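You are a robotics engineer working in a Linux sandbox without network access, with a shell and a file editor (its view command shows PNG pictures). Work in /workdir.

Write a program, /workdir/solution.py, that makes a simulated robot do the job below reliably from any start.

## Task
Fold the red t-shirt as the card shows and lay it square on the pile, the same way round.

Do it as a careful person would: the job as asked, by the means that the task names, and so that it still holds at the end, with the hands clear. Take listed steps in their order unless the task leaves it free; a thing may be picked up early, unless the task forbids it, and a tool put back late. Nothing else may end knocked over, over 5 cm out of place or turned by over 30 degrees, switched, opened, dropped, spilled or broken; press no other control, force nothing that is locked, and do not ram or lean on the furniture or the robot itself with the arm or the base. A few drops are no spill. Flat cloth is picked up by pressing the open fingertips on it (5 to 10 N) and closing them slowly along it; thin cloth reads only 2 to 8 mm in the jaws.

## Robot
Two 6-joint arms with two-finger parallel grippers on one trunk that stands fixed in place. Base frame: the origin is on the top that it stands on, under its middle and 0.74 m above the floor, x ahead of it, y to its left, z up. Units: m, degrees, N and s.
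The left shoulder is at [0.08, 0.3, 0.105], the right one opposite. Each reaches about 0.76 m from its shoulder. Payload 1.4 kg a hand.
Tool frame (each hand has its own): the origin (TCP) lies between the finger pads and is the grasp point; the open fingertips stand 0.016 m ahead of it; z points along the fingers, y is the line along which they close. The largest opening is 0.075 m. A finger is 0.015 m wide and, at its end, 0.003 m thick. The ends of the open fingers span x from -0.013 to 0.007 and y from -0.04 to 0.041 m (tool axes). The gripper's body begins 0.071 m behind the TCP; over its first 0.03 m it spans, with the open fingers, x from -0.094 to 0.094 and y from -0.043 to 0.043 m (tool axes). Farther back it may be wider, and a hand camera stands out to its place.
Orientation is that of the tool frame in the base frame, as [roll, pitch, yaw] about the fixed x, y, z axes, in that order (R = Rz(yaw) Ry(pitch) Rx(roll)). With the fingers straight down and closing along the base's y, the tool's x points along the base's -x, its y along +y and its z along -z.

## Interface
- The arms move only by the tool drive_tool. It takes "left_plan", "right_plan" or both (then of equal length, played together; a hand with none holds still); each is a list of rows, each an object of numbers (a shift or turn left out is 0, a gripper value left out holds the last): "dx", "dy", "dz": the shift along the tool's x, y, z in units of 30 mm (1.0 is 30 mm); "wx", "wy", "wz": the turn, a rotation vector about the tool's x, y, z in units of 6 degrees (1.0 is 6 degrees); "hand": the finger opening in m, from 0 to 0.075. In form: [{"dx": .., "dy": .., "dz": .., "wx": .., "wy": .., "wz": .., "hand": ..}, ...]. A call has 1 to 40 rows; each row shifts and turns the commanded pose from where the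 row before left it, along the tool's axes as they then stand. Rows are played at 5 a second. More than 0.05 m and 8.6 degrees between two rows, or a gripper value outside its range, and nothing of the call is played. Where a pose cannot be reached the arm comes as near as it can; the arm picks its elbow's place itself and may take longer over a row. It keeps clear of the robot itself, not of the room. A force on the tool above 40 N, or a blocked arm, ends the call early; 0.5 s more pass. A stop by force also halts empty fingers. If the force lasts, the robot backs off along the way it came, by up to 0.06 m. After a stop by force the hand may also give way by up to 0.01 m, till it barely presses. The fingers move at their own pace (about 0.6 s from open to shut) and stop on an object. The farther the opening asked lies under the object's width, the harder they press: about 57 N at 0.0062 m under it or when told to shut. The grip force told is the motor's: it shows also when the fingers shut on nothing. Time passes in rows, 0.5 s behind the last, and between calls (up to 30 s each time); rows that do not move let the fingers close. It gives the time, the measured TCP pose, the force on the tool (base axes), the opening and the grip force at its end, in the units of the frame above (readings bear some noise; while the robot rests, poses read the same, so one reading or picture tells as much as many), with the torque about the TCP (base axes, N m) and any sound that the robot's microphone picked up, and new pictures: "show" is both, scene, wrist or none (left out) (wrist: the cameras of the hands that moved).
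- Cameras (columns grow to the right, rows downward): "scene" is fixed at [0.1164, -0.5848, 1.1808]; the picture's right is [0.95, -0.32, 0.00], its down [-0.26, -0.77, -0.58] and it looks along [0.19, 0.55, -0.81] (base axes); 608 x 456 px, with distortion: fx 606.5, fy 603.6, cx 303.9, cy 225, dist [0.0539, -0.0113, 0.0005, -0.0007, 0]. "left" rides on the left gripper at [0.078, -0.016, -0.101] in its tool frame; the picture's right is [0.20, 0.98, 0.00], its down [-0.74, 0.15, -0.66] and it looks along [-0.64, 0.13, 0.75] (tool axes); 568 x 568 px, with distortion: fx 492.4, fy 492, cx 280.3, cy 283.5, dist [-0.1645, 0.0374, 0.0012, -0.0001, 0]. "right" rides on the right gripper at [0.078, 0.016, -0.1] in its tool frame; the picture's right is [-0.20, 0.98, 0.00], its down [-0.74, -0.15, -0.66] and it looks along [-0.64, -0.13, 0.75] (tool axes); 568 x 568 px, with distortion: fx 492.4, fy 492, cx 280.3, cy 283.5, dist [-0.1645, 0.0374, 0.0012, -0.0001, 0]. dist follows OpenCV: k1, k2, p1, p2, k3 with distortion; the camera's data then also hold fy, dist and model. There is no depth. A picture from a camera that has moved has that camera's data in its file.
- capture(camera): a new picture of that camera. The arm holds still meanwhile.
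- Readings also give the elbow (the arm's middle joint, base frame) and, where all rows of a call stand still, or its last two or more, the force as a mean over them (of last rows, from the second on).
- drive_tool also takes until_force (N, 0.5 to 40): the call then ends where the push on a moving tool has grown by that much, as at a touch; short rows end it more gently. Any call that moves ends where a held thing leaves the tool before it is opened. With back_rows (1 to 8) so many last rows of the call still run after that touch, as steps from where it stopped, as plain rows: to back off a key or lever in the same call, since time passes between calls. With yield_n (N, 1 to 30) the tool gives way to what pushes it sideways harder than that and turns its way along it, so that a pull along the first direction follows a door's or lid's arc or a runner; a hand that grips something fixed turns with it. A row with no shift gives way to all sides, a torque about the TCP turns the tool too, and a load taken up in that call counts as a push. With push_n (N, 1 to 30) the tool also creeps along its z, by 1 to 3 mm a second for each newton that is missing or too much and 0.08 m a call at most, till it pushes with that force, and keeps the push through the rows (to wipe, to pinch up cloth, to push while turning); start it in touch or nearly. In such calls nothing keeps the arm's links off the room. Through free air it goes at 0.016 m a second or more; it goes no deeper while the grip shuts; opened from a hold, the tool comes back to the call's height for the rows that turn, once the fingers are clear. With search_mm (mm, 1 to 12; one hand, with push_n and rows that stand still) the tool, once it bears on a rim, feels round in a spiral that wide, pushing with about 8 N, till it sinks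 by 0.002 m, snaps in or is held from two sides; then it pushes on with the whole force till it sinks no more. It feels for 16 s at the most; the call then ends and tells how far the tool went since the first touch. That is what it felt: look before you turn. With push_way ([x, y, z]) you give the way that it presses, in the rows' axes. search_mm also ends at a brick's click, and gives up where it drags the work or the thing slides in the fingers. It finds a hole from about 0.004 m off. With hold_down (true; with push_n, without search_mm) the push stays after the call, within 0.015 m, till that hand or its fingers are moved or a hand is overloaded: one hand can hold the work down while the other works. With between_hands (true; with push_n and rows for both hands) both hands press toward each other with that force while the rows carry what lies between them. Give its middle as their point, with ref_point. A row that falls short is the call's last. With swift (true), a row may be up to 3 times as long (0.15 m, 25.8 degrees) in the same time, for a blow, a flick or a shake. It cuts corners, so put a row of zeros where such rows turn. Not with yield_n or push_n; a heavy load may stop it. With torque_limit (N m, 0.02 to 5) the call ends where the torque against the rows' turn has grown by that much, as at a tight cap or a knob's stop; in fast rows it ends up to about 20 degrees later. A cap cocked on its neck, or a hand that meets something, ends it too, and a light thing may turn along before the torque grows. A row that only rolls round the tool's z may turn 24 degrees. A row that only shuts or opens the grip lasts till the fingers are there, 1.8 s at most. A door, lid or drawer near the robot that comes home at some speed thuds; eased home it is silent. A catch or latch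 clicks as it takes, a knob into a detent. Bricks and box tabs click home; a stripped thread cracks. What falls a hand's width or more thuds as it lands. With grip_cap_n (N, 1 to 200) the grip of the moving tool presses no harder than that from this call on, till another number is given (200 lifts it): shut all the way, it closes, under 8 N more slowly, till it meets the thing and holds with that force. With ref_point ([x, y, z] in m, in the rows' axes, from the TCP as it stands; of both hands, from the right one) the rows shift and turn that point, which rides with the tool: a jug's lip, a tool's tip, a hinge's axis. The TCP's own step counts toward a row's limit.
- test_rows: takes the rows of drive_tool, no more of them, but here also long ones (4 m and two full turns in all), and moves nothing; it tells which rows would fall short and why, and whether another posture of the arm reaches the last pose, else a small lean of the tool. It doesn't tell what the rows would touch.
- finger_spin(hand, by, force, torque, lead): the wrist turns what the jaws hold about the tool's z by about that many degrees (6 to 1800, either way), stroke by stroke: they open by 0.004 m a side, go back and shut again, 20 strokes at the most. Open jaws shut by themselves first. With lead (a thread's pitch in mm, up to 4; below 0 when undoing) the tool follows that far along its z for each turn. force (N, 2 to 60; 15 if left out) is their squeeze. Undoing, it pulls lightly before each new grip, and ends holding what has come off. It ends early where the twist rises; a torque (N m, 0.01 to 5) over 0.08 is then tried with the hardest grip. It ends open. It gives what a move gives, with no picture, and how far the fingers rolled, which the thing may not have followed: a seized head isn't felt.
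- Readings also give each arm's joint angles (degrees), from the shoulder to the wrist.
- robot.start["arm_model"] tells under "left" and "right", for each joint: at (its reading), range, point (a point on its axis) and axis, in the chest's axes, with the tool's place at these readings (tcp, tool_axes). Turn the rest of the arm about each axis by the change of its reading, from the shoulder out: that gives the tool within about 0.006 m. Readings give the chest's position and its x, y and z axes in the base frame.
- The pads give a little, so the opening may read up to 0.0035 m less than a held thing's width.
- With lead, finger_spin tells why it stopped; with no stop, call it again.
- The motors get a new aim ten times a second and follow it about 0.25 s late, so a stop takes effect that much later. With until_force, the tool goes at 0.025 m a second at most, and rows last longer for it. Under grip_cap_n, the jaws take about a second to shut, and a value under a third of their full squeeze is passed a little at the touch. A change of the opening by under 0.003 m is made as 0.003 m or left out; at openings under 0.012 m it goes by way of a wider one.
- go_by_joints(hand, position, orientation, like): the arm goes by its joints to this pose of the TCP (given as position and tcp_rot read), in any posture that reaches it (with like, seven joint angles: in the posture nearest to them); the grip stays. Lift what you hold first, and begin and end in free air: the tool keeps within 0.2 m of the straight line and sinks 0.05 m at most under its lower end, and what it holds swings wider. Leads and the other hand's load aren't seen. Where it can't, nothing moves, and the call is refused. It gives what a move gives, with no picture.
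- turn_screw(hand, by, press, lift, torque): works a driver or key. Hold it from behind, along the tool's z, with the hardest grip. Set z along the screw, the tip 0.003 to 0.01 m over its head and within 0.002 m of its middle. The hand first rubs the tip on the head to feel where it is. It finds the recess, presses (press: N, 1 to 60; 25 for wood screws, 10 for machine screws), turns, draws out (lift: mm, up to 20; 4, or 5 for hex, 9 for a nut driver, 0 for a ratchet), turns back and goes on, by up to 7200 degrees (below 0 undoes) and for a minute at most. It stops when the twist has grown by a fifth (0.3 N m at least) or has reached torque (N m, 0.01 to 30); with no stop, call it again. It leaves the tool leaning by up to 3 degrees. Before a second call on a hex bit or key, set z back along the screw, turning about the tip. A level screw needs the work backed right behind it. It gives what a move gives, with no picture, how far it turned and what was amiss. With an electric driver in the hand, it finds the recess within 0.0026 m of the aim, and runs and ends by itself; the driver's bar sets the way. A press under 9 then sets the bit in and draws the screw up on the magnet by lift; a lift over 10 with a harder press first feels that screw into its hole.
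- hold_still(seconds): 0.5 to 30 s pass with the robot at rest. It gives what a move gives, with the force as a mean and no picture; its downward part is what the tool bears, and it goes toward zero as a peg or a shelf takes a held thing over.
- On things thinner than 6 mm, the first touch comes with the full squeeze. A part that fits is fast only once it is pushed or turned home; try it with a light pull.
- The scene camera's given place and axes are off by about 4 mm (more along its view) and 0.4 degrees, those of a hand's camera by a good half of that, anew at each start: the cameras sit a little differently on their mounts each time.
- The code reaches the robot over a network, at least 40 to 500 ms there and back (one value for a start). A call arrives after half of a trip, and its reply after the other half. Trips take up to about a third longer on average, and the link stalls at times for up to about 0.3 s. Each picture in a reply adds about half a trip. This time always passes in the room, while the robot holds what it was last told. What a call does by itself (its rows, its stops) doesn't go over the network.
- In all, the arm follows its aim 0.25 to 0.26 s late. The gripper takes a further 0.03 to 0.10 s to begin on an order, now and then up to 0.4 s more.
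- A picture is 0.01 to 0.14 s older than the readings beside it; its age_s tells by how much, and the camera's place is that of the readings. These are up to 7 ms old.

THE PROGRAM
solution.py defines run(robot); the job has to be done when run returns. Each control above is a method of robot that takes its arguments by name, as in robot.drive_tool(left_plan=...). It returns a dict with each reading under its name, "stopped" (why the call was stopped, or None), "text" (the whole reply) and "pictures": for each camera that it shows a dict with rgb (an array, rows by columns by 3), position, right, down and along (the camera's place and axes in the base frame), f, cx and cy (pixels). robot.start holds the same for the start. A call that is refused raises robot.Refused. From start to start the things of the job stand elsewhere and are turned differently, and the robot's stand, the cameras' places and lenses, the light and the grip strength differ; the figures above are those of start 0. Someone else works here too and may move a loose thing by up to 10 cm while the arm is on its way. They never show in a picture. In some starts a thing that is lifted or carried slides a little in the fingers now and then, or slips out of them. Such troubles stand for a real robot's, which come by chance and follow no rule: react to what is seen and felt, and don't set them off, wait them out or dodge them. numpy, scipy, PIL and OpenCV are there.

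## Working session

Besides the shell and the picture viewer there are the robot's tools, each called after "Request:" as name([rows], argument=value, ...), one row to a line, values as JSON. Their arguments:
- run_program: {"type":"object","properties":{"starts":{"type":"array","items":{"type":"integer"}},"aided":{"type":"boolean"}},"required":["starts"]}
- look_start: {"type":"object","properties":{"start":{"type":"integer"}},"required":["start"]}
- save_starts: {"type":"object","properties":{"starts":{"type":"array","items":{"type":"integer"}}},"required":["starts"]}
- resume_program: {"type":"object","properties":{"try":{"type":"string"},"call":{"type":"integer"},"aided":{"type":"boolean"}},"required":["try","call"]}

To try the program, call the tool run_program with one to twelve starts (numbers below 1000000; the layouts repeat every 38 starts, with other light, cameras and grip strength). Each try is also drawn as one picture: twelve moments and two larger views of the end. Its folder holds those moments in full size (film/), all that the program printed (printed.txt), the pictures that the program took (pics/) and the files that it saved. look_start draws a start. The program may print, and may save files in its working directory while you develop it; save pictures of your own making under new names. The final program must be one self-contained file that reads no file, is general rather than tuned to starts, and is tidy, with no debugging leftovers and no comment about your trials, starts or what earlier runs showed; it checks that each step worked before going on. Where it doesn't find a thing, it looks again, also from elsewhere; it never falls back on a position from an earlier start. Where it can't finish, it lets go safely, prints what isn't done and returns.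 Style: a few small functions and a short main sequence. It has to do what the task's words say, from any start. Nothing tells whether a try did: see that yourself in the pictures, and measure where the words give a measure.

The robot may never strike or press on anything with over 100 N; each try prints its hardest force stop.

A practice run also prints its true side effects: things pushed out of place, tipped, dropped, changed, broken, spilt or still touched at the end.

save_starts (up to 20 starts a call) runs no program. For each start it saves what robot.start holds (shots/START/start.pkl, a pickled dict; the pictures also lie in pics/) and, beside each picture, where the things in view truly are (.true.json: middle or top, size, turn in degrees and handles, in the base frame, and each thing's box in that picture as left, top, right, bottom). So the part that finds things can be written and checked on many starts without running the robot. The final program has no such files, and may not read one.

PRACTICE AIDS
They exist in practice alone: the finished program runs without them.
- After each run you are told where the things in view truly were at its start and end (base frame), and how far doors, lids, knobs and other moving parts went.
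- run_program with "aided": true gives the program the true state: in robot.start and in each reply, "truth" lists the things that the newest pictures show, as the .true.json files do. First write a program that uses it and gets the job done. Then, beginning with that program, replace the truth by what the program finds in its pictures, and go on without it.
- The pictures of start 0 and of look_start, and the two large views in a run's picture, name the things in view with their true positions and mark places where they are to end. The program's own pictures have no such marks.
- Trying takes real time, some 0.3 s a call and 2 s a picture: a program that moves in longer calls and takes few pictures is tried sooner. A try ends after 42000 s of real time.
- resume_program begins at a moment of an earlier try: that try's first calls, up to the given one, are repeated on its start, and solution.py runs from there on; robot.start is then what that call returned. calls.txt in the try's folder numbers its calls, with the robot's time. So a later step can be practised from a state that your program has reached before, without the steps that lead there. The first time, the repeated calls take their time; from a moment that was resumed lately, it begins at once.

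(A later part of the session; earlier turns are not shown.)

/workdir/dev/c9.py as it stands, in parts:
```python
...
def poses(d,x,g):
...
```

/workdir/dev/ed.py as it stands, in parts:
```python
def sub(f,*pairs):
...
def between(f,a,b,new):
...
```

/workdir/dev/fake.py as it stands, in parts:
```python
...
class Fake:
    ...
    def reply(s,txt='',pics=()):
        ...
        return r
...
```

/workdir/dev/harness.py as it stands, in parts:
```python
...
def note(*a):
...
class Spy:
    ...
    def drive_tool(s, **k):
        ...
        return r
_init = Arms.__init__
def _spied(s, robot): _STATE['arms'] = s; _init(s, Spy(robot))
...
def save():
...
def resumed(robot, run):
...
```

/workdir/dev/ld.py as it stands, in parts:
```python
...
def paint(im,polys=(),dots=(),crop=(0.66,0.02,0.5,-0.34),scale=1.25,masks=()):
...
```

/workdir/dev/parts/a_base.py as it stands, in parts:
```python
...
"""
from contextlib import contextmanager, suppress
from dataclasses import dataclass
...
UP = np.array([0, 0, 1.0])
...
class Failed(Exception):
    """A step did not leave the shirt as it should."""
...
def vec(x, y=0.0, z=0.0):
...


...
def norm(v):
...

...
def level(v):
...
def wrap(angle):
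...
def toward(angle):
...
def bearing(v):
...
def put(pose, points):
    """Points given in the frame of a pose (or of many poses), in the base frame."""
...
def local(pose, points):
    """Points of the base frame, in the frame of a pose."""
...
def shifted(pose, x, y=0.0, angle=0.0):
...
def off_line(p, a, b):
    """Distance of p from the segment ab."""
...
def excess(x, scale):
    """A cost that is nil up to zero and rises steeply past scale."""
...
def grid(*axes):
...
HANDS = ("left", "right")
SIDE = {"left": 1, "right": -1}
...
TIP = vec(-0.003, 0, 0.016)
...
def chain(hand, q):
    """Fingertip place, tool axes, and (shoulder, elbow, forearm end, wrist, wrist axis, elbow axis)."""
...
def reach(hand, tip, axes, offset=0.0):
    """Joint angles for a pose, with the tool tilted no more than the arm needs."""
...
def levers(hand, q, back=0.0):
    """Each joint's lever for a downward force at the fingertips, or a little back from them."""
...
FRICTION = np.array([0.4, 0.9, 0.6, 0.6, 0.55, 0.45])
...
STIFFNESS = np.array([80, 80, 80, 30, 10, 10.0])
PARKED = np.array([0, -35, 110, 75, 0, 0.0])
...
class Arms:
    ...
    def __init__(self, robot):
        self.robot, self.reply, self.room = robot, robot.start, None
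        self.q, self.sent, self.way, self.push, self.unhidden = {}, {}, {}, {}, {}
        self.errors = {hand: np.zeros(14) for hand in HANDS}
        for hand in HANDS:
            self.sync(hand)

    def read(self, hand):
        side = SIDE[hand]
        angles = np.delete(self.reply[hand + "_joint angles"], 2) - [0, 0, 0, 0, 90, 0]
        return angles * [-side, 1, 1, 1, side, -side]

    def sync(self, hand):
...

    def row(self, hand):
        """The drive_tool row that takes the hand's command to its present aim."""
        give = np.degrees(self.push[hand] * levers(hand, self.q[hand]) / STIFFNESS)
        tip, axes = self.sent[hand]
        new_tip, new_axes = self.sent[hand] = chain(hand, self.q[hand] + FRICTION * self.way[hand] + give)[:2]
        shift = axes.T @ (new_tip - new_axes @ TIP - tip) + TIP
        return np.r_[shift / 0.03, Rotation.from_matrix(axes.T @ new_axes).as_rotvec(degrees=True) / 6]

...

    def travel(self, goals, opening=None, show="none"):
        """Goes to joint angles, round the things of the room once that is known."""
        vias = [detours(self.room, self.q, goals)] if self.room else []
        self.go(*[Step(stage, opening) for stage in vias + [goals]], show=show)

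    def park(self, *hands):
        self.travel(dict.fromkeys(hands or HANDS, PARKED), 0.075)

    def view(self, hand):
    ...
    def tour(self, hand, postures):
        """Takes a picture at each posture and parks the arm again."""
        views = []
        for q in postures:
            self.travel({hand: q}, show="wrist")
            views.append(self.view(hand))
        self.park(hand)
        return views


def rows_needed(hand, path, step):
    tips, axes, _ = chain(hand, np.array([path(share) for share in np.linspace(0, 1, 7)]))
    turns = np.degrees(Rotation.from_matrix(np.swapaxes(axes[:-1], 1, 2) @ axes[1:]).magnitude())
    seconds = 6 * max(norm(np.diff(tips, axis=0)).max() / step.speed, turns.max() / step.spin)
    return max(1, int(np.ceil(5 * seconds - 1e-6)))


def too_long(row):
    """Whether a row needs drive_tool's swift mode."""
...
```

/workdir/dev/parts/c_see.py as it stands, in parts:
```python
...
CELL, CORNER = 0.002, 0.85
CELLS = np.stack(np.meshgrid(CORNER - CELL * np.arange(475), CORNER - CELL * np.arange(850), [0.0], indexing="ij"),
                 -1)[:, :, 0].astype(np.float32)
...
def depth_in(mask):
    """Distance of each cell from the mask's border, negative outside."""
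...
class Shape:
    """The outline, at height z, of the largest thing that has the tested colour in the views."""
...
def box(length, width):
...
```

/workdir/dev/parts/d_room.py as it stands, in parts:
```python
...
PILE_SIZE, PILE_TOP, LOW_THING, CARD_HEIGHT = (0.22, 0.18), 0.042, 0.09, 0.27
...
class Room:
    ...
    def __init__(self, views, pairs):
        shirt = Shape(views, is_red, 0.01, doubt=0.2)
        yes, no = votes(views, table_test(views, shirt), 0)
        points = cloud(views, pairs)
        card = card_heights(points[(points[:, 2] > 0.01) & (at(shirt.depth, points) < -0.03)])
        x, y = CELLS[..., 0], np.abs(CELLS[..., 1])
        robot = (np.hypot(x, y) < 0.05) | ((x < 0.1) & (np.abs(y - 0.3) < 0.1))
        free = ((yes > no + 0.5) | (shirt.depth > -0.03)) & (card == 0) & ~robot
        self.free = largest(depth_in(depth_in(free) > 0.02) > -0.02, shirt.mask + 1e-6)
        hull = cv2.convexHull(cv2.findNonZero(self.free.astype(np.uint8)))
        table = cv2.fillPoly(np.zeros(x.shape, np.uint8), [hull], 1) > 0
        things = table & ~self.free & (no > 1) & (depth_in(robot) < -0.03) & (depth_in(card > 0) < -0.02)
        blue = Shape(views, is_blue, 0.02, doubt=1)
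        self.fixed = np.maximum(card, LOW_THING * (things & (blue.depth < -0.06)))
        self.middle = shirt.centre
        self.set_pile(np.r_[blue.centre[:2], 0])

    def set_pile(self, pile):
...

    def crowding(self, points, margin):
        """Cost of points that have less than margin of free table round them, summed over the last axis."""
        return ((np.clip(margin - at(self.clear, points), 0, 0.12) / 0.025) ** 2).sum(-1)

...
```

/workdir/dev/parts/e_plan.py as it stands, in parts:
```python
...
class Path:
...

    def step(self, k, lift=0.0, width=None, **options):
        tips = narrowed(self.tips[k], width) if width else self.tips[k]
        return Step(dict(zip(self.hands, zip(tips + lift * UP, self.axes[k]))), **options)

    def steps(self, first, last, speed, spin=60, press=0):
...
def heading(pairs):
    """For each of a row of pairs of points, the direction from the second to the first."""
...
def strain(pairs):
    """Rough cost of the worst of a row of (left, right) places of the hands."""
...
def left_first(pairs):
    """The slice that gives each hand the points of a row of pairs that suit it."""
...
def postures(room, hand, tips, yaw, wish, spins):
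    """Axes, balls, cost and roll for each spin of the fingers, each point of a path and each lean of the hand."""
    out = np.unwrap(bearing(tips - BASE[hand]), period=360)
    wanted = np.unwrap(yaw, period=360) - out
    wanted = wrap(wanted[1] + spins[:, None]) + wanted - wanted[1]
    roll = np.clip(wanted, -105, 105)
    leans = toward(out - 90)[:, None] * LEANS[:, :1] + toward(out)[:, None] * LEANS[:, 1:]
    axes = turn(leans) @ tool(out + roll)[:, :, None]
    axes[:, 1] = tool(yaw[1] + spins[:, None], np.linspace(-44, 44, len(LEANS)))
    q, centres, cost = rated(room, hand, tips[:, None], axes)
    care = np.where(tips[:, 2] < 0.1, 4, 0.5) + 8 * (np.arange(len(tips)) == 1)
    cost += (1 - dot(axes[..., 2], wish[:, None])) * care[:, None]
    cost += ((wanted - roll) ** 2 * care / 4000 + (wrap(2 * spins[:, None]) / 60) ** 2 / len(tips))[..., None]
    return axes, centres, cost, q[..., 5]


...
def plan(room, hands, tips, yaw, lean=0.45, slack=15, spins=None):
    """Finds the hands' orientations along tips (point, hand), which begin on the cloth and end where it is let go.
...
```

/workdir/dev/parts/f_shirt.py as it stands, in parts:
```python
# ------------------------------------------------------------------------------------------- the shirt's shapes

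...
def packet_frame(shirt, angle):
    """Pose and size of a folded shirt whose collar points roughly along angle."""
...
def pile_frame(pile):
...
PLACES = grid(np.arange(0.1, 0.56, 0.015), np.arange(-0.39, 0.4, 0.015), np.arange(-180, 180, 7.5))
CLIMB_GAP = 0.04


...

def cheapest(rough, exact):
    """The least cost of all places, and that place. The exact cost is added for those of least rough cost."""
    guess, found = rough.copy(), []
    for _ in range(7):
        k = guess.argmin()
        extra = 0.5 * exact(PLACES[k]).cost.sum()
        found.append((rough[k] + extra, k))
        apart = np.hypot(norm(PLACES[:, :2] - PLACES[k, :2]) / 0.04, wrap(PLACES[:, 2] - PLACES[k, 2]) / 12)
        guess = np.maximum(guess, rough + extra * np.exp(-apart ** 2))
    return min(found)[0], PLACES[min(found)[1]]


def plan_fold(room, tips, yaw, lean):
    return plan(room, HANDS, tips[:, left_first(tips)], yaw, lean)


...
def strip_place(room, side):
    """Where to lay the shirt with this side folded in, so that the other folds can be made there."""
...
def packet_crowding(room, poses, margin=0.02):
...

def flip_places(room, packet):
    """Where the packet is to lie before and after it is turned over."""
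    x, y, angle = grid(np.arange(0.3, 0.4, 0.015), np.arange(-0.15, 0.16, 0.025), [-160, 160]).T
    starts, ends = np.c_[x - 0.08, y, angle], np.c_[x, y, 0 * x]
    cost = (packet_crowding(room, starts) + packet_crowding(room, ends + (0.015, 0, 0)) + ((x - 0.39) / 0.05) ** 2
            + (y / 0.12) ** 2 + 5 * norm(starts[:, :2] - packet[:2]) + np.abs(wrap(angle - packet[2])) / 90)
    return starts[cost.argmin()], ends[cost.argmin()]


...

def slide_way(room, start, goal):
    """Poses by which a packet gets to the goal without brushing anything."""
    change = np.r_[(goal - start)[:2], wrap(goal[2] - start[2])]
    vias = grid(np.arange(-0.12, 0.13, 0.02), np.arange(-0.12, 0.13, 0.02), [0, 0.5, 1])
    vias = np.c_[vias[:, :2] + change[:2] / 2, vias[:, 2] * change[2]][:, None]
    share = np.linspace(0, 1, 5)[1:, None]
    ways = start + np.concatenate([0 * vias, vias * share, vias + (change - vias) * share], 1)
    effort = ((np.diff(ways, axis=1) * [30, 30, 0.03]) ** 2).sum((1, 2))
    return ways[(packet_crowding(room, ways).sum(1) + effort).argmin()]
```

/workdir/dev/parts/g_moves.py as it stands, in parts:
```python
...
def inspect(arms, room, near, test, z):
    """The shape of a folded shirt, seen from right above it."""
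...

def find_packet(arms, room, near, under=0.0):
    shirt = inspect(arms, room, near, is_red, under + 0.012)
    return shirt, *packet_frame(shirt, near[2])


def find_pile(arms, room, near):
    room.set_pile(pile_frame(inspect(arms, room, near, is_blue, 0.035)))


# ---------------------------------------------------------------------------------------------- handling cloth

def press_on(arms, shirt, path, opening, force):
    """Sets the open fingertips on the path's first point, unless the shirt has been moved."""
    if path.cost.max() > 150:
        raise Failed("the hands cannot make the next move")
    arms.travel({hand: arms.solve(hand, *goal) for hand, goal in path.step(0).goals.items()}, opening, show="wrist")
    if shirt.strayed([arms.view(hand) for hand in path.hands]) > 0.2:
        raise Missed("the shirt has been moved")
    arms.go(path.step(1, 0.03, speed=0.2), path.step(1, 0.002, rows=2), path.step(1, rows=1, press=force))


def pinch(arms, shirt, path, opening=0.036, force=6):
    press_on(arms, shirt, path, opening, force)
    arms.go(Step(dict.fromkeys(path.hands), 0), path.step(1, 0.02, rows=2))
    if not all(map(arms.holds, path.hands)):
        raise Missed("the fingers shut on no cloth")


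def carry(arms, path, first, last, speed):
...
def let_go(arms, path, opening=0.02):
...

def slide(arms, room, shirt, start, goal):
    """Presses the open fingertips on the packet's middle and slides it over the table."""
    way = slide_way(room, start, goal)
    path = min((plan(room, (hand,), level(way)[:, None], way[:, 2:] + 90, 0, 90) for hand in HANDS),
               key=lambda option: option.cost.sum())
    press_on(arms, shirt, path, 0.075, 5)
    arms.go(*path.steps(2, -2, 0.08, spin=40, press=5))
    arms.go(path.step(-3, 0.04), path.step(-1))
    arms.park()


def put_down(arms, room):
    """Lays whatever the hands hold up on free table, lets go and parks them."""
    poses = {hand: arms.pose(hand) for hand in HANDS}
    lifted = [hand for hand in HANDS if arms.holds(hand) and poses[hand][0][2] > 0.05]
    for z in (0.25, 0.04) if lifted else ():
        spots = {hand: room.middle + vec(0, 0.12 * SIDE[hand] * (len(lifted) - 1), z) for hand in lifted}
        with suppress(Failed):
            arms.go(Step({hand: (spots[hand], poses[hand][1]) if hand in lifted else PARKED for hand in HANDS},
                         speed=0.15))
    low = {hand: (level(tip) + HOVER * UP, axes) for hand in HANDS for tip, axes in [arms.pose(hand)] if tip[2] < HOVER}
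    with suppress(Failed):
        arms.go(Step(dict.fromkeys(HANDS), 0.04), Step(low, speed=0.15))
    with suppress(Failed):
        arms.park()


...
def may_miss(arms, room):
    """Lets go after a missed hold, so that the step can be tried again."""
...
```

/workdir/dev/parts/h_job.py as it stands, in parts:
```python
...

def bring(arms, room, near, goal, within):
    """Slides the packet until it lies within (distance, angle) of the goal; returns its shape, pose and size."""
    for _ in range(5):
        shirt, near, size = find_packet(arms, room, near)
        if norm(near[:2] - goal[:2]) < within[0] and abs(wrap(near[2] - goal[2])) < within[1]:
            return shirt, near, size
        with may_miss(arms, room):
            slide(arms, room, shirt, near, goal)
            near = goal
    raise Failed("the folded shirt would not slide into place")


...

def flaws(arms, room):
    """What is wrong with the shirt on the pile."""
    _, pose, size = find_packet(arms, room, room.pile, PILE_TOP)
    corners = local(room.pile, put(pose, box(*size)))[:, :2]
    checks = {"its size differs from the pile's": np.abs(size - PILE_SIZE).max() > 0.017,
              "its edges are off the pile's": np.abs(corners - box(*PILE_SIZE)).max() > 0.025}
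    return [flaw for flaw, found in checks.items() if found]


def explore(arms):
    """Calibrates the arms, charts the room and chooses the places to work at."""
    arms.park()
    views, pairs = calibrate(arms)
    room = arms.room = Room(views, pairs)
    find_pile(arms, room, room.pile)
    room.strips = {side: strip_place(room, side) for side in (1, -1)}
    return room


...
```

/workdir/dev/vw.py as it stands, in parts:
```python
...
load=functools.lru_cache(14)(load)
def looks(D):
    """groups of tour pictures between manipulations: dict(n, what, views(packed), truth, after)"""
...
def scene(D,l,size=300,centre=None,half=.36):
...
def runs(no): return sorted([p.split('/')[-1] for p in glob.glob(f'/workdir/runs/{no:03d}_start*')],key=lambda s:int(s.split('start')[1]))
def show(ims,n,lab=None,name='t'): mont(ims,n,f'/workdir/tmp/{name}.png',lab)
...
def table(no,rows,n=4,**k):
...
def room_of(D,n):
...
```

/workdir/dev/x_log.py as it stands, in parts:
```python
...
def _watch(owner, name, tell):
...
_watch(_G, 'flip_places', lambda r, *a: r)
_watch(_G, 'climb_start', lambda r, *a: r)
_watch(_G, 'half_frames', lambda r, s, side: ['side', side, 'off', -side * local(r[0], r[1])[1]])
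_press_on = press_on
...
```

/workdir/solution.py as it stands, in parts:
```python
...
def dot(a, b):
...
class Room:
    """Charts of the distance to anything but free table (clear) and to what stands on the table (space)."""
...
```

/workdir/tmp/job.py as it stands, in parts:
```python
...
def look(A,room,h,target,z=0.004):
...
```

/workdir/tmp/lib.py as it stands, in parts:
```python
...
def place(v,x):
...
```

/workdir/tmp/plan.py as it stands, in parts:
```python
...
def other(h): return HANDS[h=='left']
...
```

```bash
cd /workdir/dev; cat ed.py; cp -r parts old1/parts_023; python - <<'E'
from ed import *
a='parts/a_base.py'
sub(a,'from contextlib import','import re\nfrom contextlib import')
sub(a,'''        self.robot, self.reply, self.room = robot, robot.start, None
''','''        self.robot, self.reply, self.room, self.adrift = robot, robot.start, None, set()
''')
between(a,'    def row(self, hand):','    def travel(self','''    def command(self, hand, q):
        """The pose to command so that the joints come to rest at q."""
        give = np.degrees(self.push[hand] * levers(hand, q) / STIFFNESS)
        return chain(hand, q + FRICTION * self.way[hand] + give)[:2]

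    def aims(self, step, hands):
        """Yields, row by row, the pose and the opening that each hand is told during a step."""
        paths = {hand: self.path(hand, goal) for hand, goal in step.goals.items() if goal is not None}
        count = max([step.rows or rows_needed(hand, path, step) for hand, path in paths.items()], default=1)
        for i in range(count):
            for hand, path in paths.items():
                q = path((i + 1) / count)
                self.way[hand] = np.clip(self.way[hand] + (q - self.q[hand]) / 0.7, -1, 1)
                self.push[hand] += (step.press - self.push[hand]) / (count - i)
                self.q[hand] = q
            yield {hand: (*self.command(hand, self.q[hand]), step.opening if hand in step.goals and i == 0 else None)
                   for hand in hands}

    def give_up(self, trouble):
        for hand in HANDS:
            self.sync(hand)
        self.adrift = set(HANDS)
        raise Failed(trouble)

    def play(self, aims, show):
        """Plays aims in one call, which a row that falls short ends; returns how many were played."""
        plans = {hand + "_plan": rows_for(self.sent[hand], [aim[hand] for aim in aims]) for hand in aims[0]}
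        swift = any(too_long(row) for rows in plans.values() for row in rows)
        try:
            self.reply = self.robot.drive_tool(**plans, swift=swift, show=show)
        except self.robot.Refused as refusal:
            self.give_up(str(refusal))
        if self.reply["stopped"]:
            self.give_up(self.reply["stopped"])
        short = dict(re.findall(r"(left|right) hand out of reach.*?row (\\d+)", self.reply["text"]))
        played = min(map(int, short.values()), default=len(aims))
        for hand, aim in aims[played - 1].items():
            self.sent[hand] = self.command(hand, self.read(hand)) if hand in short else aim[:2]
        self.adrift.update(short)
        return played

    def go(self, *steps, show="none"):
        """Plays the steps; raises Failed if the arms did not get to their end."""
        hands = [hand for hand in HANDS if any(hand in step.goals for step in steps)]
        aims = [aim for step in steps for aim in self.aims(step, hands)]
        while aims:
            aims = aims[self.play(aims[:40], show):]
        if any(norm(chain(hand, self.q[hand])[0] - self.sent[hand][0]) > 0.05 for hand in self.adrift):
            self.give_up("a pose was out of reach")

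    def anchor(self, hand):
        """Sets the hand's command anew, as rows only shift it."""
        tip, axes = self.sent[hand]
        like = np.insert(self.q[hand] * signs(hand) + [0, 0, 0, 0, 90, 0], 2, 0)
        with suppress(self.robot.Refused):
            self.reply = self.robot.go_by_joints(
                hand=hand, position=(tip - axes @ TIP).tolist(), like=like.tolist(),
                orientation=Rotation.from_matrix(axes).as_euler("xyz", degrees=True).tolist())
            self.adrift.remove(hand)

''')
sub(a,'''        side = SIDE[hand]
        angles = np.delete(self.reply[hand + "_joint angles"], 2) - [0, 0, 0, 0, 90, 0]
        return angles * [-side, 1, 1, 1, side, -side]
''','''        return (np.delete(self.reply[hand + "_joint angles"], 2) - [0, 0, 0, 0, 90, 0]) * signs(hand)
''','''    def park(self, *hands):
        self.travel(dict.fromkeys(hands or HANDS, PARKED), 0.075)
''','''    def park(self, hands=HANDS):
        self.travel(dict.fromkeys(hands, PARKED), 0.075)
        for hand in sorted(self.adrift.intersection(hands)):
            self.anchor(hand)
''','        self.park(hand)\n','        self.park([hand])\n','''def rows_needed(''','''def signs(hand):
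    return np.array([-SIDE[hand], 1, 1, 1, SIDE[hand], -SIDE[hand]])


def rows_for(start, aims):
    """The rows of drive_tool that take a hand's command from its start through the aims."""
    rows = []
    for (tip, axes, *_), (new_tip, new_axes, opening) in zip([start] + aims, aims):
        shift = axes.T @ (new_tip - new_axes @ TIP - tip) + TIP
        numbers = np.r_[shift / 0.03, Rotation.from_matrix(axes.T @ new_axes).as_rotvec(degrees=True) / 6]
        rows.append(dict(zip(("dx", "dy", "dz", "wx", "wy", "wz"), numbers.tolist())))
        if opening is not None:
            rows[-1]["hand"] = float(opening)
    return rows


def rows_needed(''')

d='parts/d_room.py'
sub(d,'''        free = ((yes > no + 0.5) | (shirt.depth > -0.03)) & (card == 0) & ~robot
''','''        free = ((yes > no + 0.5) | (np.maximum(shirt.depth, blue.depth) > -0.03)) & (card == 0) & ~robot
''','''        shirt = Shape(views, is_red, 0.01, doubt=0.2)
''','''        shirt, blue = Shape(views, is_red, 0.01, doubt=0.2), Shape(views, is_blue, 0.02, doubt=1)
''','''        blue = Shape(views, is_blue, 0.02, doubt=1)
''','''''')
between(d,'        self.set_pile(np.r_[blue','    def crowding','''        self.pile = np.r_[blue.centre[:2], 0]
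        self.keep_off(self.pile)

    def keep_off(self, *poses):
        """Charts folded shirts at these poses."""
        under = np.zeros(self.free.shape, bool)
        for pose in poses:
            under |= (np.abs(local(pose, CELLS)[..., :2]) < np.divide(PILE_SIZE, 2) + 0.015).all(-1)
        height = np.maximum(self.fixed, PILE_TOP * under)[::5, ::5, None]
        self.space = ndimage.distance_transform_edt(height <= 5 * CELL * np.arange(45), 5 * CELL)
        self.clear = depth_in(self.free & ~under)

''')

e='parts/e_plan.py'
sub(e,'''    def step(self, k, lift=0.0, width=None, **options):''','''    def step(self, k, shift=0.0, width=None, **options):''','tips + lift * UP, self','tips + shift, self',
'''    cost += ((wanted - roll)''','''    cost += 300 * axes[..., 2, 1] ** 2 * (tips[:, 2:] == tips[1, 2])
    cost += ((wanted - roll)''')
g='parts/g_moves.py'
sub(g,'path.step(1, 0.03, speed=0.2), path.step(1, 0.002, rows=2)','path.step(1, 0.03 * UP, speed=0.2), path.step(1, 0.002 * UP, rows=2)','path.step(1, 0.02, rows=2)','path.step(1, 0.02 * UP, rows=2)',
'''    room.set_pile(pile_frame(inspect(arms, room, near, is_blue, 0.035)))
''','''    shape = inspect(arms, room, near, is_blue, 0.035)
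    room.pile = pile_frame(shape)
    room.keep_off(room.pile)
    return shape, room.pile
''')
between(g,'def slide(','def put_down','''def slide(arms, room, shape, start, goal, z=0.0):
    """Presses the open fingertips on the middle of the packet, or of the pile, and slides it over the table."""
    way, force = slide_way(room, start, goal), 8 if z else 5
    path = min((plan(room, (hand,), level(way)[:, None] + z * UP, way[:, 2:] + 90, 0, 90) for hand in HANDS),
               key=lambda option: option.cost.sum())
    press_on(arms, shape, path, 0.075, force)
    arms.go(*path.steps(2, -2, 0.08, spin=40, press=force))
    lag = level(path.tips[-3, 0] - arms.pose(path.hands[0])[0])
    arms.go(path.step(-3, lag, speed=0.04, press=force), path.step(-3, 0.04 * UP, speed=0.1), path.step(-1))
    arms.park()


''')
f='parts/f_shirt.py'
between(f,'def flip_places','def slide_way','''def turning_over(lift, lay):
    """The (left, right) way of hands that lift a packet, swing it round in front of the trunk and lay it down."""
    order = left_first(np.r_[lift, lay])
    ends = np.array([lift[-1], lay[0]])[:, order]
    angles, share = wrap(bearing(ends[:, 0] - ends[:, 1]) - 90) + 90, np.array([[1 / 3], [2 / 3]])
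    middles = (1 - share) * ends[0].mean(0) + share * ends[1].mean(0)
    spans = FLIP_GRIP * toward(angles[0] + share * (angles[1] - angles[0])) * [[1], [-1]]
    return np.r_[lift[:, order], middles[:, None] + spans, lay[:, order]]


def plan_flip(room, lift, lay):
    tips = turning_over(lift, lay)
    return plan(room, HANDS, tips, heading(tips), lean=1.0)


def flip_places(room, packet):
    """Where the packet and the pile are to lie, so that both hands can turn the one over onto the other."""
    room.keep_off()
    spots = np.r_[[packet], PLACES[::5]]
    docks = room.pile - grid(np.arange(-0.26, 0.45, 0.02), np.arange(-0.44, 0.45, 0.02), [0])
    spot_cost = packet_crowding(room, spots) + 3 * (spots != packet).any(1) + np.abs(wrap(spots - packet)[:, 2]) / 45
    dock_cost = packet_crowding(room, docks) + 20 * norm(docks - room.pile)
    options, rough = [], []
    for order in (1, -1):
        lifting = spot_cost + strain(put(spots, FLIP_LIFT[:, ::order]))
        landing = dock_cost + strain(put(docks, FLIP_LAY[:, ::order]))
        i, j = grid(np.argsort(lifting)[:1000], np.argsort(landing)[:100]).astype(int).T
        options.append(np.c_[spots[i], docks[j]])
        rough.append(lifting[i] + landing[j] + excess(0.27 - off_line(spots[i, :2], room.pile[:2], docks[j, :2]), 0.02))
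    best = cheapest(np.concatenate(rough), lambda o: plan_flip(room, put(o[:3], FLIP_LIFT), put(o[3:], FLIP_LAY)),
                    np.concatenate(options), 12)[1]
    room.keep_off(room.pile)
    return best[:3], best[3:]


''')
sub(f,'CLIMB_GAP = 0.04\n','''
# The hands' way up from a packet's fold, and down onto the pile.
FLIP_GRIP = 0.068
FLIP_LIFT = np.array([[(x, y, z) for y in (FLIP_GRIP, -FLIP_GRIP)]
                      for x, z in ((-0.098, 0.001), (-0.068, 0.1), (-0.038, 0.25))])
FLIP_LAY = np.array([[(x, y, z + PILE_TOP) for y in (-FLIP_GRIP, FLIP_GRIP)] for x, z in (
    (0.12, 0.225), (0.1, 0.19), (0.04, 0.155), (-0.02, 0.095), (-0.07, 0.035), (-0.095, 0.014))])
''')
between(f,'def cheapest','def plan_fold','''def cheapest(rough, exact, places=PLACES, tries=7):
    """The least cost of all places, and that place. The exact cost is added for those of least rough cost."""
    guess, found = rough.copy(), []
    for _ in range(tries):
        k = guess.argmin()
        extra = 0.5 * exact(places[k]).cost.sum()
        found.append((rough[k] + extra, k))
        apart = norm(wrap(places - places[k]) / np.resize([0.04, 0.04, 12], places.shape[1]))
        guess = np.maximum(guess, rough + extra * np.exp(-apart ** 2))
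    return min(found)[0], places[min(found)[1]]


''')
E
sed -i 's/r.set_pile(np.r_\[b\[.centre.\]\[:2\],b\[.yaw.\]+90\]);return r/r.pile=np.r_[b["centre"][:2],wrap(b["yaw"]+90)];r.free=depth_in(depth_in(r.free|(np.abs(local(r.pile,CELLS)[...,:2])<(.135,.115)).all(-1))>-.02)>.02;r.keep_off(r.pile);return r/' vw.py
cat > t13.py <<'E'
from vw import *
ims=[];lab=[]
for run_ in (runs(22)+runs(23))[int(sys.argv[1])::2]:
    n=int(run_.split('start')[1]);D=load(run_)
    if 'room' not in D: continue
    room=room_of(D,n);c,g=min((strip_place(room,s) for s in (1,-1)),key=lambda o:o[0]);packet=shifted(g,-.11);t=time.time()
    a,b=flip_places(room,packet);t=time.time()-t;room.keep_off(b);p=plan_flip(room,put(a,FLIP_LIFT),put(b,FLIP_LAY))
    d=toward(b[2]);print(n%38,'packet',np.round(packet,2),'->',np.round(a,2),'pile',np.round(room.pile,2),'->',np.round(b[:2],2),np.round(p.cost).astype(int),'lean',np.round(np.degrees(np.arcsin(p.axes[-3,:,:,2]@d))),'%.1fs'%t)
    im=np.dstack([room.free*200+20]*3).astype(np.uint8);B=box(*PILE_SIZE);B=np.r_[[(0,0)],[(.11,0)],B[1:],B[1:2]]
    ims.append(paint(im,[put(a,B),put(b,B),p.tips[1:-2,0],p.tips[1:-2,1],put(room.pile,B)],crop=(.72,-.02,.62,-.42) if room.pile[1]>0 else (.72,-.02,.32,-.72),scale=.5));lab.append(n%38)
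show(ims,4,lab,'t'+sys.argv[1])
E
python t13.py 0 > /tmp/o0 2>&1 & python t13.py 1 > /tmp/o1 2>&1; wait; cat /tmp/o0 /tmp/o1 | sed 's/  */ /g'
```

```text
def sub(f,*pairs):
    f='/workdir/dev/'+f;s=open(f).read()
    for a,b in zip(pairs[::2],pairs[1::2]):
        assert a in s,(f,a[:60]);s=s.replace(a,b)
    open(f,'w').write(s)
def between(f,a,b,new):
    f='/workdir/dev/'+f;s=open(f).read();i=s.index(a);j=s.index(b,i) if b else len(s);open(f,'w').write(s[:i]+new+s[j:])
3 packet [ 0.3 0.18 67.5 ] -> [ 0.24 -0.04 0. ] pile [ 0.57 0.44 119. ] -> [0.43 0.14] [0 0 0 0 0 0 0 0 0 0 3 3 3 0] lean [-27. 40.] 4.6s
7 packet [ 0.3 0.2 67.5] -> [ 0.25 -0.01 7.5 ] pile [ 0.62 0.33 131. ] -> [0.46 0.15] [0 0 0 0 0 0 0 0 0 0 2 3 3 0] lean [-20. 33.] 3.6s
11 packet [ 0.31 -0.14 -67.5 ] -> [ 2.5e-01 1.4e-01 -1.8e+02] pile [ 0.19 -0.54 -25. ] -> [ 0.31 -0.12] [0 0 0 0 0 0 0 0 0 0 1 1 1 0] lean [18. 37.] 4.3s
16 packet [ 0.31 0.21 67.5 ] -> [ 2.60e-01 -1.00e-02 2.25e+01] pile [ 0.45 0.42 135. ] -> [0.45 0.18] [0 0 0 0 0 0 0 0 0 0 2 3 3 0] lean [-20. 32.] 3.8s
20 packet [ 0.34 0.28 60. ] -> [ 0.24 -0.01 -7.5 ] pile [ 0.56 0.54 162. ] -> [0.4 0.18] [0 0 0 0 0 0 1 0 0 0 2 2 3 0] lean [-9. 15.] 3.6s
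31 packet [ 0.28 0.15 67.5 ] -> [ 0.25 -0.06 -37.5 ] pile [ 0.48 0.24 122. ] -> [0.44 0.12] [0 0 0 0 0 0 0 0 0 0 3 4 3 0] lean [-32. 26.] 3.5s
6 packet [ 0.28 0.13 60. ] -> [ 0.24 -0.04 0. ] pile [ 0.47 0.22 116. ] -> [0.43 0.12] [0 0 0 0 0 0 0 0 0 0 3 3 4 0] lean [-27. 17.] 4.4s
10 packet [ 0.27 0.15 67.5 ] -> [ 3.00e-01 -3.00e-02 3.75e+01] pile [ 0.47 0.25 141. ] -> [0.43 0.19] [0 0 0 0 0 0 0 0 0 0 2 2 3 0] lean [-7. 29.] 3.9s
12 packet [ 0.28 0.17 67.5 ] -> [ 0.25 -0.01 7.5 ] pile [ 0.5 0.26 157. ] -> [0.4 0.2] [0 0 0 0 0 0 0 0 0 0 2 2 2 0] lean [-10. 19.] 3.9s
18 packet [ 0.33 0.23 67.5 ] -> [ 0.28 -0.03 22.5 ] pile [ 0.54 0.38 139. ] -> [0.44 0.17] [0 0 0 0 0 0 0 0 0 0 2 3 3 0] lean [-12. 7.] 4.3s
28 packet [ 0.28 0.13 60. ] -> [ 2.6e-01 -4.0e-02 -4.5e+01] pile [ 0.39 0.28 158. ] -> [0.37 0.2 ] [0 0 0 0 0 0 1 0 0 0 2 2 2 0] lean [-2. 20.] 4.0s
34 packet [ 0.31 -0.14 -67.5 ] -> [ 1.800e-01 2.000e-02 -1.125e+02] pile [ 0.16 -0.5 35. ] -> [ 0.35 -0.19] [0 1 0 0 0 0 0 0 0 0 0 1 1 0] lean [16. 39.] 3.9s
```

```bash
cd /workdir/tmp; python -c "
import cv2,numpy as np
a,b=cv2.imread('t0.png'),cv2.imread('t1.png');w=max(a.shape[1],b.shape[1]);cv2.imwrite('t.png',np.vstack([np.pad(x,((0,0),(0,w-x.shape[1]),(0,0))) for x in (a,b)]))"
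```

```text
(no output)
```

View /workdir/tmp/t.png

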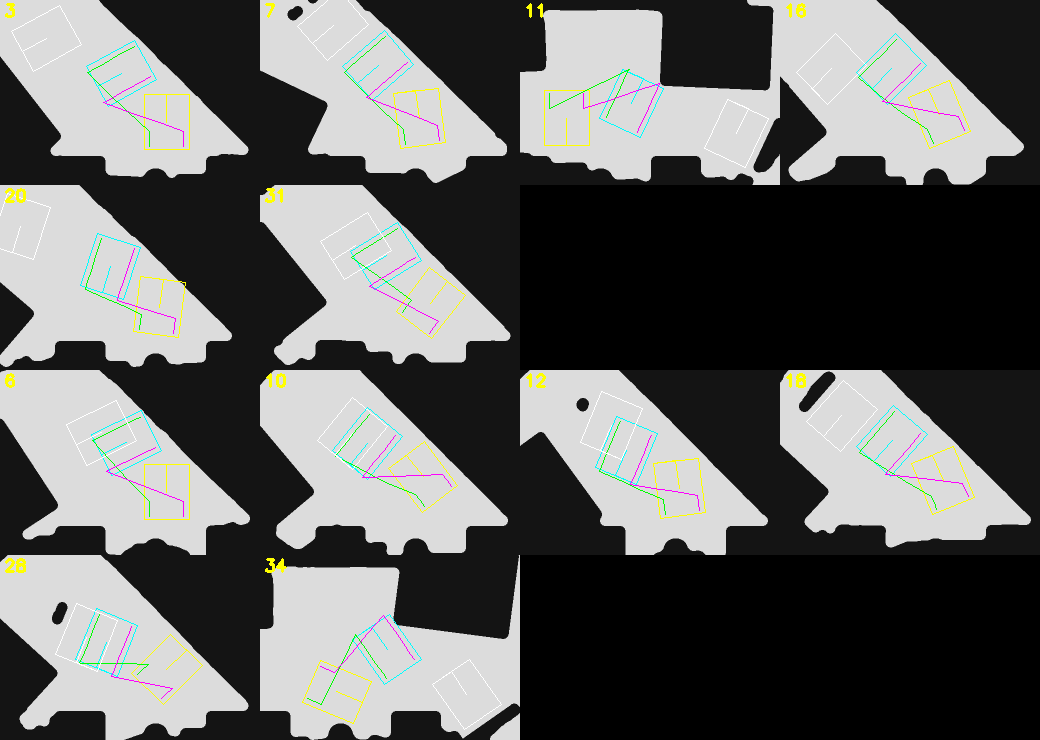

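```bash
cd /workdir/dev; python - <<'E'
from ed import *
f='parts/f_shirt.py'
sub(f,'''    dock_cost = packet_crowding(room, docks) + 20''','''    dock_cost = packet_crowding(room, docks, 0.05) + 20''',
'''        rough.append(lifting[i] + landing[j] + excess(0.27 - off_line(spots[i, :2], room.pile[:2], docks[j, :2]), 0.02))
''','''        rough.append(lifting[i] + landing[j] + excess(0.04 - between_packets(spots[i], docks[j]), 0.012)
                     + excess(0.04 - between_packets(spots[i], (docks[j] + room.pile) / 2), 0.012))
''','''def turning_over(''','''def between_packets(a, b):
    """The least width of the lane between folded shirts at two poses."""
    lines = np.stack([a[:, 2], a[:, 2] + 90, b[:, 2], b[:, 2] + 90])
    halves = sum(np.abs(toward(lines - pose[:, 2])[..., :2]) @ PILE_SIZE / 2 for pose in (a, b))
    return (np.abs(dot(toward(lines), level(a - b))) - halves).max(0)


def turning_over(''')
g='parts/g_moves.py'
between(g,'def find_packet','# -------','''def find_packet(arms, room, near, under=0.0):
    shirt = inspect(arms, room, near, is_red, under + 0.012)
    return shirt, *packet_frame(shirt, near[2])


def find_stack(arms, room, near):
    return find_packet(arms, room, near, PILE_TOP)


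def find_pile(arms, room, near):
    pile = inspect(arms, room, near, is_blue, 0.035)
    return pile, pile_frame(pile), PILE_SIZE


''')
h='parts/h_job.py'
between(h,'def bring(','def flaws','''def bring(arms, room, look, near, goal, within):
    """Slides what look finds until it lies within (distance, angle) of the goal; returns its shape, pose and size."""
    for _ in range(5):
        shape, near, size = look(arms, room, near)
        if norm(near[:2] - goal[:2]) < within[0] and abs(wrap(near[2] - goal[2])) < within[1]:
            return shape, near, size
        with may_miss(arms, room):
            slide(arms, room, shape, near, goal, 0.0 if look is find_packet else PILE_TOP)
            near = goal
    raise Failed("a folded shirt would not slide into place")


def turn_over(arms, room, shirt, pose, size, lay, z=0.0):
    """Lifts the packet by its fold and lays it down on its other face."""
    inward = toward(pose[2])
    edge = np.array([shirt.edge(point, inward) for point in put(pose, [(-size[0] / 2, y) for y in FLIP_LIFT[0, :, 1]])])
    lift = edge + (FLIP_LIFT[..., :1] + PILE_SIZE[0] / 2) * inward + (FLIP_LIFT[..., 2:] + z) * UP
    path = plan_flip(room, lift, lay)
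    pinch(arms, shirt, path, 0.05, 8)
    for first, last, speed in ((2, 7, 0.12), (7, 9, 0.1), (9, -2, 0.1)):
        carry(arms, path, first, last, speed)
    let_go(arms, path, 0.025)


''')
sub(h,'    find_pile(arms, room, room.pile)\n','    room.pile = find_pile(arms, room, room.pile)[1]\n    room.keep_off(room.pile)\n')
sub('harness.py','''_init = Arms''','''    def go_by_joints(s, **k):
        r = s.r.go_by_joints(**k); s.n += 1; note('#%d anchor' % s.n, k['hand']); return r
_init = Arms''')
sub('x_log.py',"_watch(_G, 'climb_start', lambda r, *a: r)\n","_watch(_G, 'pile_frame', lambda r, *a: [r])\n")
E
cat > x_end.py <<'E'
def _tr(arms,t=''):
    T={x['name'].split()[-2]:x for x in arms.reply.get('truth') or []};o=[t]
    if 'blue' in T: b=T['blue'];g=_STATE['b']=np.r_[b['centre'][:2],wrap(b['yaw']+90)];o+=['pile',np.round(g*[1e3,1e3,1]).astype(int).tolist()]
    if 'red' in T:
        r=T['red'];g=_STATE['b'];o+=['red',np.round(local(g,np.array(r['corners']))[:,:2]*1e3).astype(int).tolist(),'top',r['top_z'],'z',r['centre'][2],'own',np.round(np.c_[local(g,np.array(r['own_corners']+[r['neck']]))[:,:2],np.array(r['own_corners']+[r['neck']])[:,2]]*1e3).astype(int).tolist()]
    print(*o)
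def _peek(arms,t):
    arms.reply={**arms.reply,'truth':arms.robot.r.capture(camera='scene').get('truth')};arms.robot.n+=1;_tr(arms,t)
def _setup(robot,run_):
    arms,D=resumed(robot,run_);room=arms.room=Room.__new__(Room);room.__dict__.update(D['room']);_STATE['room']=D['room'];_STATE['scene']=('carry','pinch','park','slide','let_go')
    return arms,room
def run(robot):
    try:
        arms,room=_setup(robot,'023_start96')
        home=np.array([.558,.541,162.]);_STATE['b']=home
        room.free=depth_in(depth_in(room.free|(np.abs(local(home,CELLS)[...,:2])<(.135,.115)).all(-1))>-.02)>.02;_STATE['room']=dict(_STATE['room'],free=room.free)
        room.pile=home;room.keep_off(home)
        shirt,packet,size=find_packet(arms,room,np.array([.34,.28,60.]))
        spot,dock=flip_places(room,packet);print(packet.round(2),spot.round(2),dock.round(2))
        spot=bring(arms,room,find_packet,packet,spot,(.02,10))[1];_peek(arms,'packet moved')
        room.keep_off(spot);pile=bring(arms,room,find_pile,home,dock,(.025,20))[1];_peek(arms,'docked %s'%pile.round(3))
        room.keep_off(pile);turn_over(arms,room,*find_packet(arms,room,spot),put(pile,FLIP_LAY));_peek(arms,'flipped')
        room.keep_off();bring(arms,room,find_stack,pile,home,(.02,12));_peek(arms,'home')
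    except Exception: _tb.print_exc(limit=-3, file=_sys.stdout)
    finally: save()
E
cat parts/*.py harness.py x_log.py x_end.py > ../solution.py; python -m pyflakes ../solution.py 2>/dev/null | head; python t13.py 0 | sed 's/  */ /g'; python - <<'E'
from vw import *
D=load('023_start96');print([t for l in D['log'] if l['n']==178 for t in l['truth'] if 'red' in t['name']])
E
```

```text
3 packet [ 0.3 0.18 67.5 ] -> [ 0.25 -0.07 -52.5 ] pile [ 0.57 0.44 119. ] -> [0.39 0.12] [0 2 0 0 0 0 0 0 0 0 3 3 3 0] lean [-19. 40.] 3.5s
7 packet [ 0.3 0.2 67.5] -> [ 3.00e-01 -3.00e-02 3.75e+01] pile [ 0.62 0.33 131. ] -> [0.44 0.17] [0 0 0 0 0 0 0 0 0 0 2 3 3 0] lean [-13. 34.] 3.5s
11 packet [ 0.31 -0.14 -67.5 ] -> [2.500e-01 1.500e-01 1.725e+02] pile [ 0.19 -0.54 -25. ] -> [ 0.27 -0.1 ] [0 0 0 0 0 0 0 0 0 0 1 1 1 0] lean [20. 36.] 3.9s
16 packet [ 0.31 0.21 67.5 ] -> [ 3.00e-01 -3.00e-02 3.75e+01] pile [ 0.45 0.42 135. ] -> [0.45 0.18] [0 0 0 0 0 0 0 0 0 0 2 3 3 0] lean [-20. 32.] 4.0s
20 packet [ 0.34 0.28 60. ] -> [ 0.25 0. -15. ] pile [ 0.56 0.54 162. ] -> [0.38 0.2 ] [0 0 0 0 0 1 2 1 0 0 2 2 3 0] lean [-2. 17.] 4.3s
31 packet [ 0.28 0.15 67.5 ] -> [ 0.25 -0.07 -52.5 ] pile [ 0.48 0.24 122. ] -> [0.4 0.12] [0 2 0 0 0 0 0 0 0 0 3 3 3 0] lean [-19. 27.] 4.2s
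[{'name': 'red t-shirt', 'centre': [0.333, 0.259, 0.013], 'corners': [[0.207, 0.229, 0.008], [0.358, 0.137, 0.024], [0.47, 0.312, 0.013], [0.311, 0.393, 0.007]], 'top_z': 0.039, 'own_corners': [[0.46, 0.316, 0.009], [0.342, 0.344, 0.019], [0.396, 0.258, 0.005], [0.318, 0.268, 0.026]], 'lies_open': 0.28, 'neck': [0.402, 0.351, 0.002]}]
```

Request:
resume_program(try="023_start96", call=177, aided=true)

```text
start 96: the program ran to its end; ended at 609 s after 65 calls; force stops 0; side effects: none; picture: runs/028_start96/film.png
truly, at the start (base frame, m): red t-shirt middle [0.283, 0.213, 0.028], its own corners (two of the hem, then the upper outer ends) [[0.323, 0.161, 0.002], [0.353, 0.248, 0.002], [0.345, 0.288, 0.001], [0.269, 0.121, 0.001]], the middle of its top edge [0.216, 0.29, 0.002], 20% lying open; folded blue t-shirt middle [0.558, 0.541, 0.031], turned 72.0 degrees; folded yellow t-shirt middle [0.553, 0.554, 0.01], turned 70.0 degrees; folding card middle [0.28, 0.715, 0.133], turned 49.0 degrees
truly, at the end (base frame, m): red t-shirt middle [0.574, 0.517, 0.058], its own corners (two of the hem, then the upper outer ends) [[0.497, 0.467, 0.043], [0.534, 0.569, 0.047], [0.501, 0.495, 0.066], [0.565, 0.53, 0.047]], the middle of its top edge [0.447, 0.545, 0.043], 26% lying open; folded blue t-shirt middle [0.537, 0.521, 0.031], turned 74.0 degrees; folded yellow t-shirt middle [0.533, 0.534, 0.01], turned 71.0 degrees; folding card middle [0.28, 0.715, 0.133], turned 49.0 degrees
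resumed at 177 ['park', 'let_go', 'fold_over', 'fold_hem'] 437.7 437.7
[ 0.34  0.26 57.56] [  0.25   0.   -15.  ] [  0.38   0.2  162.  ]
packet moved pile [558, 541, 162] red [[216, 697], [9, 688], [32, 512], [228, 521]] top 0.038 z 0.012 own [[10, 678, 10], [55, 567, 18], [95, 660, 6], [133, 589, 24], [14, 610, 2]]
docked [  0.389   0.211 173.481] pile [393, 208, 174] red [[227, 288], [22, 323], [9, 146], [202, 114]] top 0.038 z 0.012 own [[21, 313, 10], [42, 194, 18], [101, 277, 6], [124, 200, 24], [11, 246, 2]]
flipped pile [395, 208, 174] red [[86, 69], [-129, 80], [-125, -77], [77, -83]] top 0.09 z 0.06 own [[23, 62, 43], [14, -35, 53], [25, 54, 73], [-22, -8, 47], [92, 15, 43]]
home pile [537, 521, 164] red [[90, 57], [-126, 72], [-127, -82], [85, -89]] top 0.09 z 0.058 own [[24, 63, 43], [16, -45, 47], [27, 35, 66], [-24, -16, 47], [93, 2, 43]]
```

```bash
cd /workdir/dev; cut -c1-200 ../runs/028_start96/notes.txt | grep -v "tour<\|fit<" | sed 's/real=[0-9]* //' | tail -42; cat > t14.py <<'E'
from vw import *
D=load(sys.argv[1]);L=looks(D);ims=[near(D,l) for l in L if l['truth']][-int(sys.argv[2]):];S=[l for l in D['log'] if 'scene' in l['pics'] and 'turn_over' in l['names']]
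c=np.mean([S[-2]['tips'][h][0] for h in HANDS],0)+vec(-.06,0,.02)
ims=[cv2.resize(i,(300,340)) for i in ims]+[np.pad(scene(D,l,300,c,.22),((20,20),(0,0),(0,0))) for l in S[-5:]];show(ims,4)
E
python t14.py 028_start96 3
```

```text
#188 go<slide<bring t=469 rows=24 l[249, 27, 8] e[-1, 27, 8] F[-1, 5, 9] o0.0750
#189 go<slide<bring t=472 rows=9 l[253, 1, 97] e[3, 1, -3] F[0, -1, -1] o0.0750
#190 go<park<slide t=474 rows=9S l[242, 297, 195] e[3, -3, -1] F[1, -2, 1] o0.0750 r[245, -295, 203] e[3, -1, 0] F[0, 1, 1] o0.0747
#194 go<park<tour t=483 rows=8S l[240, 303, 197] e[0, 3, 1] F[-1, 2, -3] o0.0750
    packet_frame<find_packet [0.253, 0.001, -15.6] [0.203, 0.188]
#199 go<park<tour t=494 rows=6S l[241, 300, 197] e[2, 0, 1] F[2, 2, 2] o0.0750
    pile_frame<find_pile [0.55, 0.543, 163.07]
    path slide [0, 1, 0, 0, 1, 0, 0, 0, 0, 0, 0, 0] spins [165] cpu 8 rss 302
#200 go<press_on<slide t=497 rows=10S l[551, 546, 128] e[2, 3, -4] F[-6, -2, -2] o0.0750
    strayed<press_on 0.0
#201 go<press_on<slide t=499 rows=5 l[547, 545, 39] e[-3, 2, -3] F[5, 2, 8] o0.0750
#202 go<slide<bring t=506 rows=32 l[382, 212, 37] e[4, 11, -5] F[5, 3, 7] o0.0750
#203 go<slide<bring t=509 rows=7 l[379, 202, 140] e[1, 1, -2] F[-2, -1, -2] o0.0750
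#204 go<park<slide t=510 rows=5S l[239, 300, 192] e[0, 0, -4] F[1, -2, 2] o0.0750 r[245, -295, 203] e[3, -1, 0] F[1, -1, 1] o0.0747
#208 go<park<tour t=523 rows=6S l[239, 300, 193] e[-1, 0, -3] F[1, -1, -1] o0.0750
    pile_frame<find_pile [0.389, 0.211, 173.481]
#213 go<park<tour t=532 rows=8 l[237, 302, 194] e[-3, 2, -2] F[1, -2, 3] o0.0750
    packet_frame<find_packet [0.253, 0.001, -15.28] [0.203, 0.189]
    path pinch [0, 0, 0, 0, 0, 1, 2, 1, 0, 0, 3, 3, 3, 0] spins [195, 0] cpu 9 rss 302
#214 go<press_on<pinch t=535 rows=8S l[186, 90, 85] e[1, 0, -6] F[1, 0, 1] o0.0500 r[158, -41, 87] e[4, 1, -4] F[2, 0, 2] o0.0496
    strayed<press_on 0.009999999776482582
#215 go<press_on<pinch t=537 rows=5 l[192, 80, 6] e[8, -11, 5] F[-2, 3, 18] o0.0500 r[161, -37, 7] e[7, 5, 6] F[-2, -3, 18] o0.0494
#216 go<pinch<turn_over t=540 rows=3 l[190, 83, 22] e[5, -7, 1] F[0, 0, -2] o0.0061 r[163, -35, 23] e[10, 8, 2] F[3, 3, -1] o0.0080
#217 go<carry<turn_over t=545 rows=23 l[274, 285, 265] e[-4, -7, -2] F[0, -4, 1] o0.0061 r[266, 164, 261] e[4, 7, -6] F[-2, -2, -5] o0.0078
#218 go<carry<turn_over t=547 rows=7 l[355, 276, 190] e[-2, -7, -7] F[-1, -1, -1] o0.0061 r[347, 152, 189] e[5, 4, -8] F[-2, -2, -2] o0.0078
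#219 go<carry<turn_over t=550 rows=11 l[493, 258, 58] e[2, -10, 2] F[-6, -1, 1] o0.0061 r[478, 141, 63] e[2, 9, 7] F[-6, -2, 0] o0.0078
#220 go<let_go<turn_over t=553 rows=6 l[518, 263, 145] e[0, -2, -2] F[-1, 0, -1] o0.0251 r[506, 128, 144] e[3, -1, -4] F[-2, -1, 0] o0.0249
#221 go<park<let_go t=556 rows=12 l[238, 302, 194] e[-2, 2, -2] F[0, 0, 2] o0.0747 r[242, -293, 202] e[0, 2, -1] F[1, -2, 1] o0.0747
#226 go<park<tour t=567 rows=10S l[238, 301, 194] e[-2, 1, -2] F[0, 0, -1] o0.0747
#228 go<park<tour t=572 rows=8S l[240, 300, 193] e[0, 0, -4] F[1, 0, 2] o0.0747
    packet_frame<find_packet [0.415, 0.207, 174.121] [0.222, 0.166]
    path slide [0, 0, 0, 0, 0, 0, 0, 0, 1, 1, 1, 0] spins [180] cpu 10 rss 302
#229 go<press_on<slide t=574 rows=6S l[418, 206, 131] e[3, -1, -1] F[0, 1, 0] o0.0747
    strayed<press_on 0.0
#230 go<press_on<slide t=576 rows=5 l[416, 205, 47] e[1, -2, 5] F[-2, 0, 13] o0.0745
#231 go<slide<bring t=582 rows=24 l[558, 520, 48] e[0, -21, 6] F[-1, -6, 15] o0.0745
#232 go<slide<bring t=584 rows=8S l[558, 542, 143] e[1, 1, 1] F[2, 1, 0] o0.0747
#233 go<park<slide t=587 rows=10S l[239, 302, 195] e[0, 2, -1] F[1, 0, 2] o0.0747 r[242, -293, 202] e[0, 2, -1] F[2, -1, 1] o0.0747
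#237 go<park<tour t=597 rows=8S l[238, 302, 194] e[-1, 2, -2] F[1, 1, 3] o0.0747
#239 go<park<tour t=602 rows=9S l[240, 301, 196] e[0, 1, 0] F[1, 0, 2] o0.0747
#241 go<park<tour t=608 rows=10S l[237, 300, 193] e[-3, 0, -3] F[2, 0, 4] o0.0747
    packet_frame<find_packet [0.557, 0.526, 162.0] [0.227, 0.162]Traceback (most recent call last):
  File "/workdir/dev/t14.py", line 3, in <module>
    c=np.mean([S[-2]['tips'][h][0] for h in HANDS],0)+vec(-.06,0,.02)
               ~^^^^
IndexError: list index out of range
```

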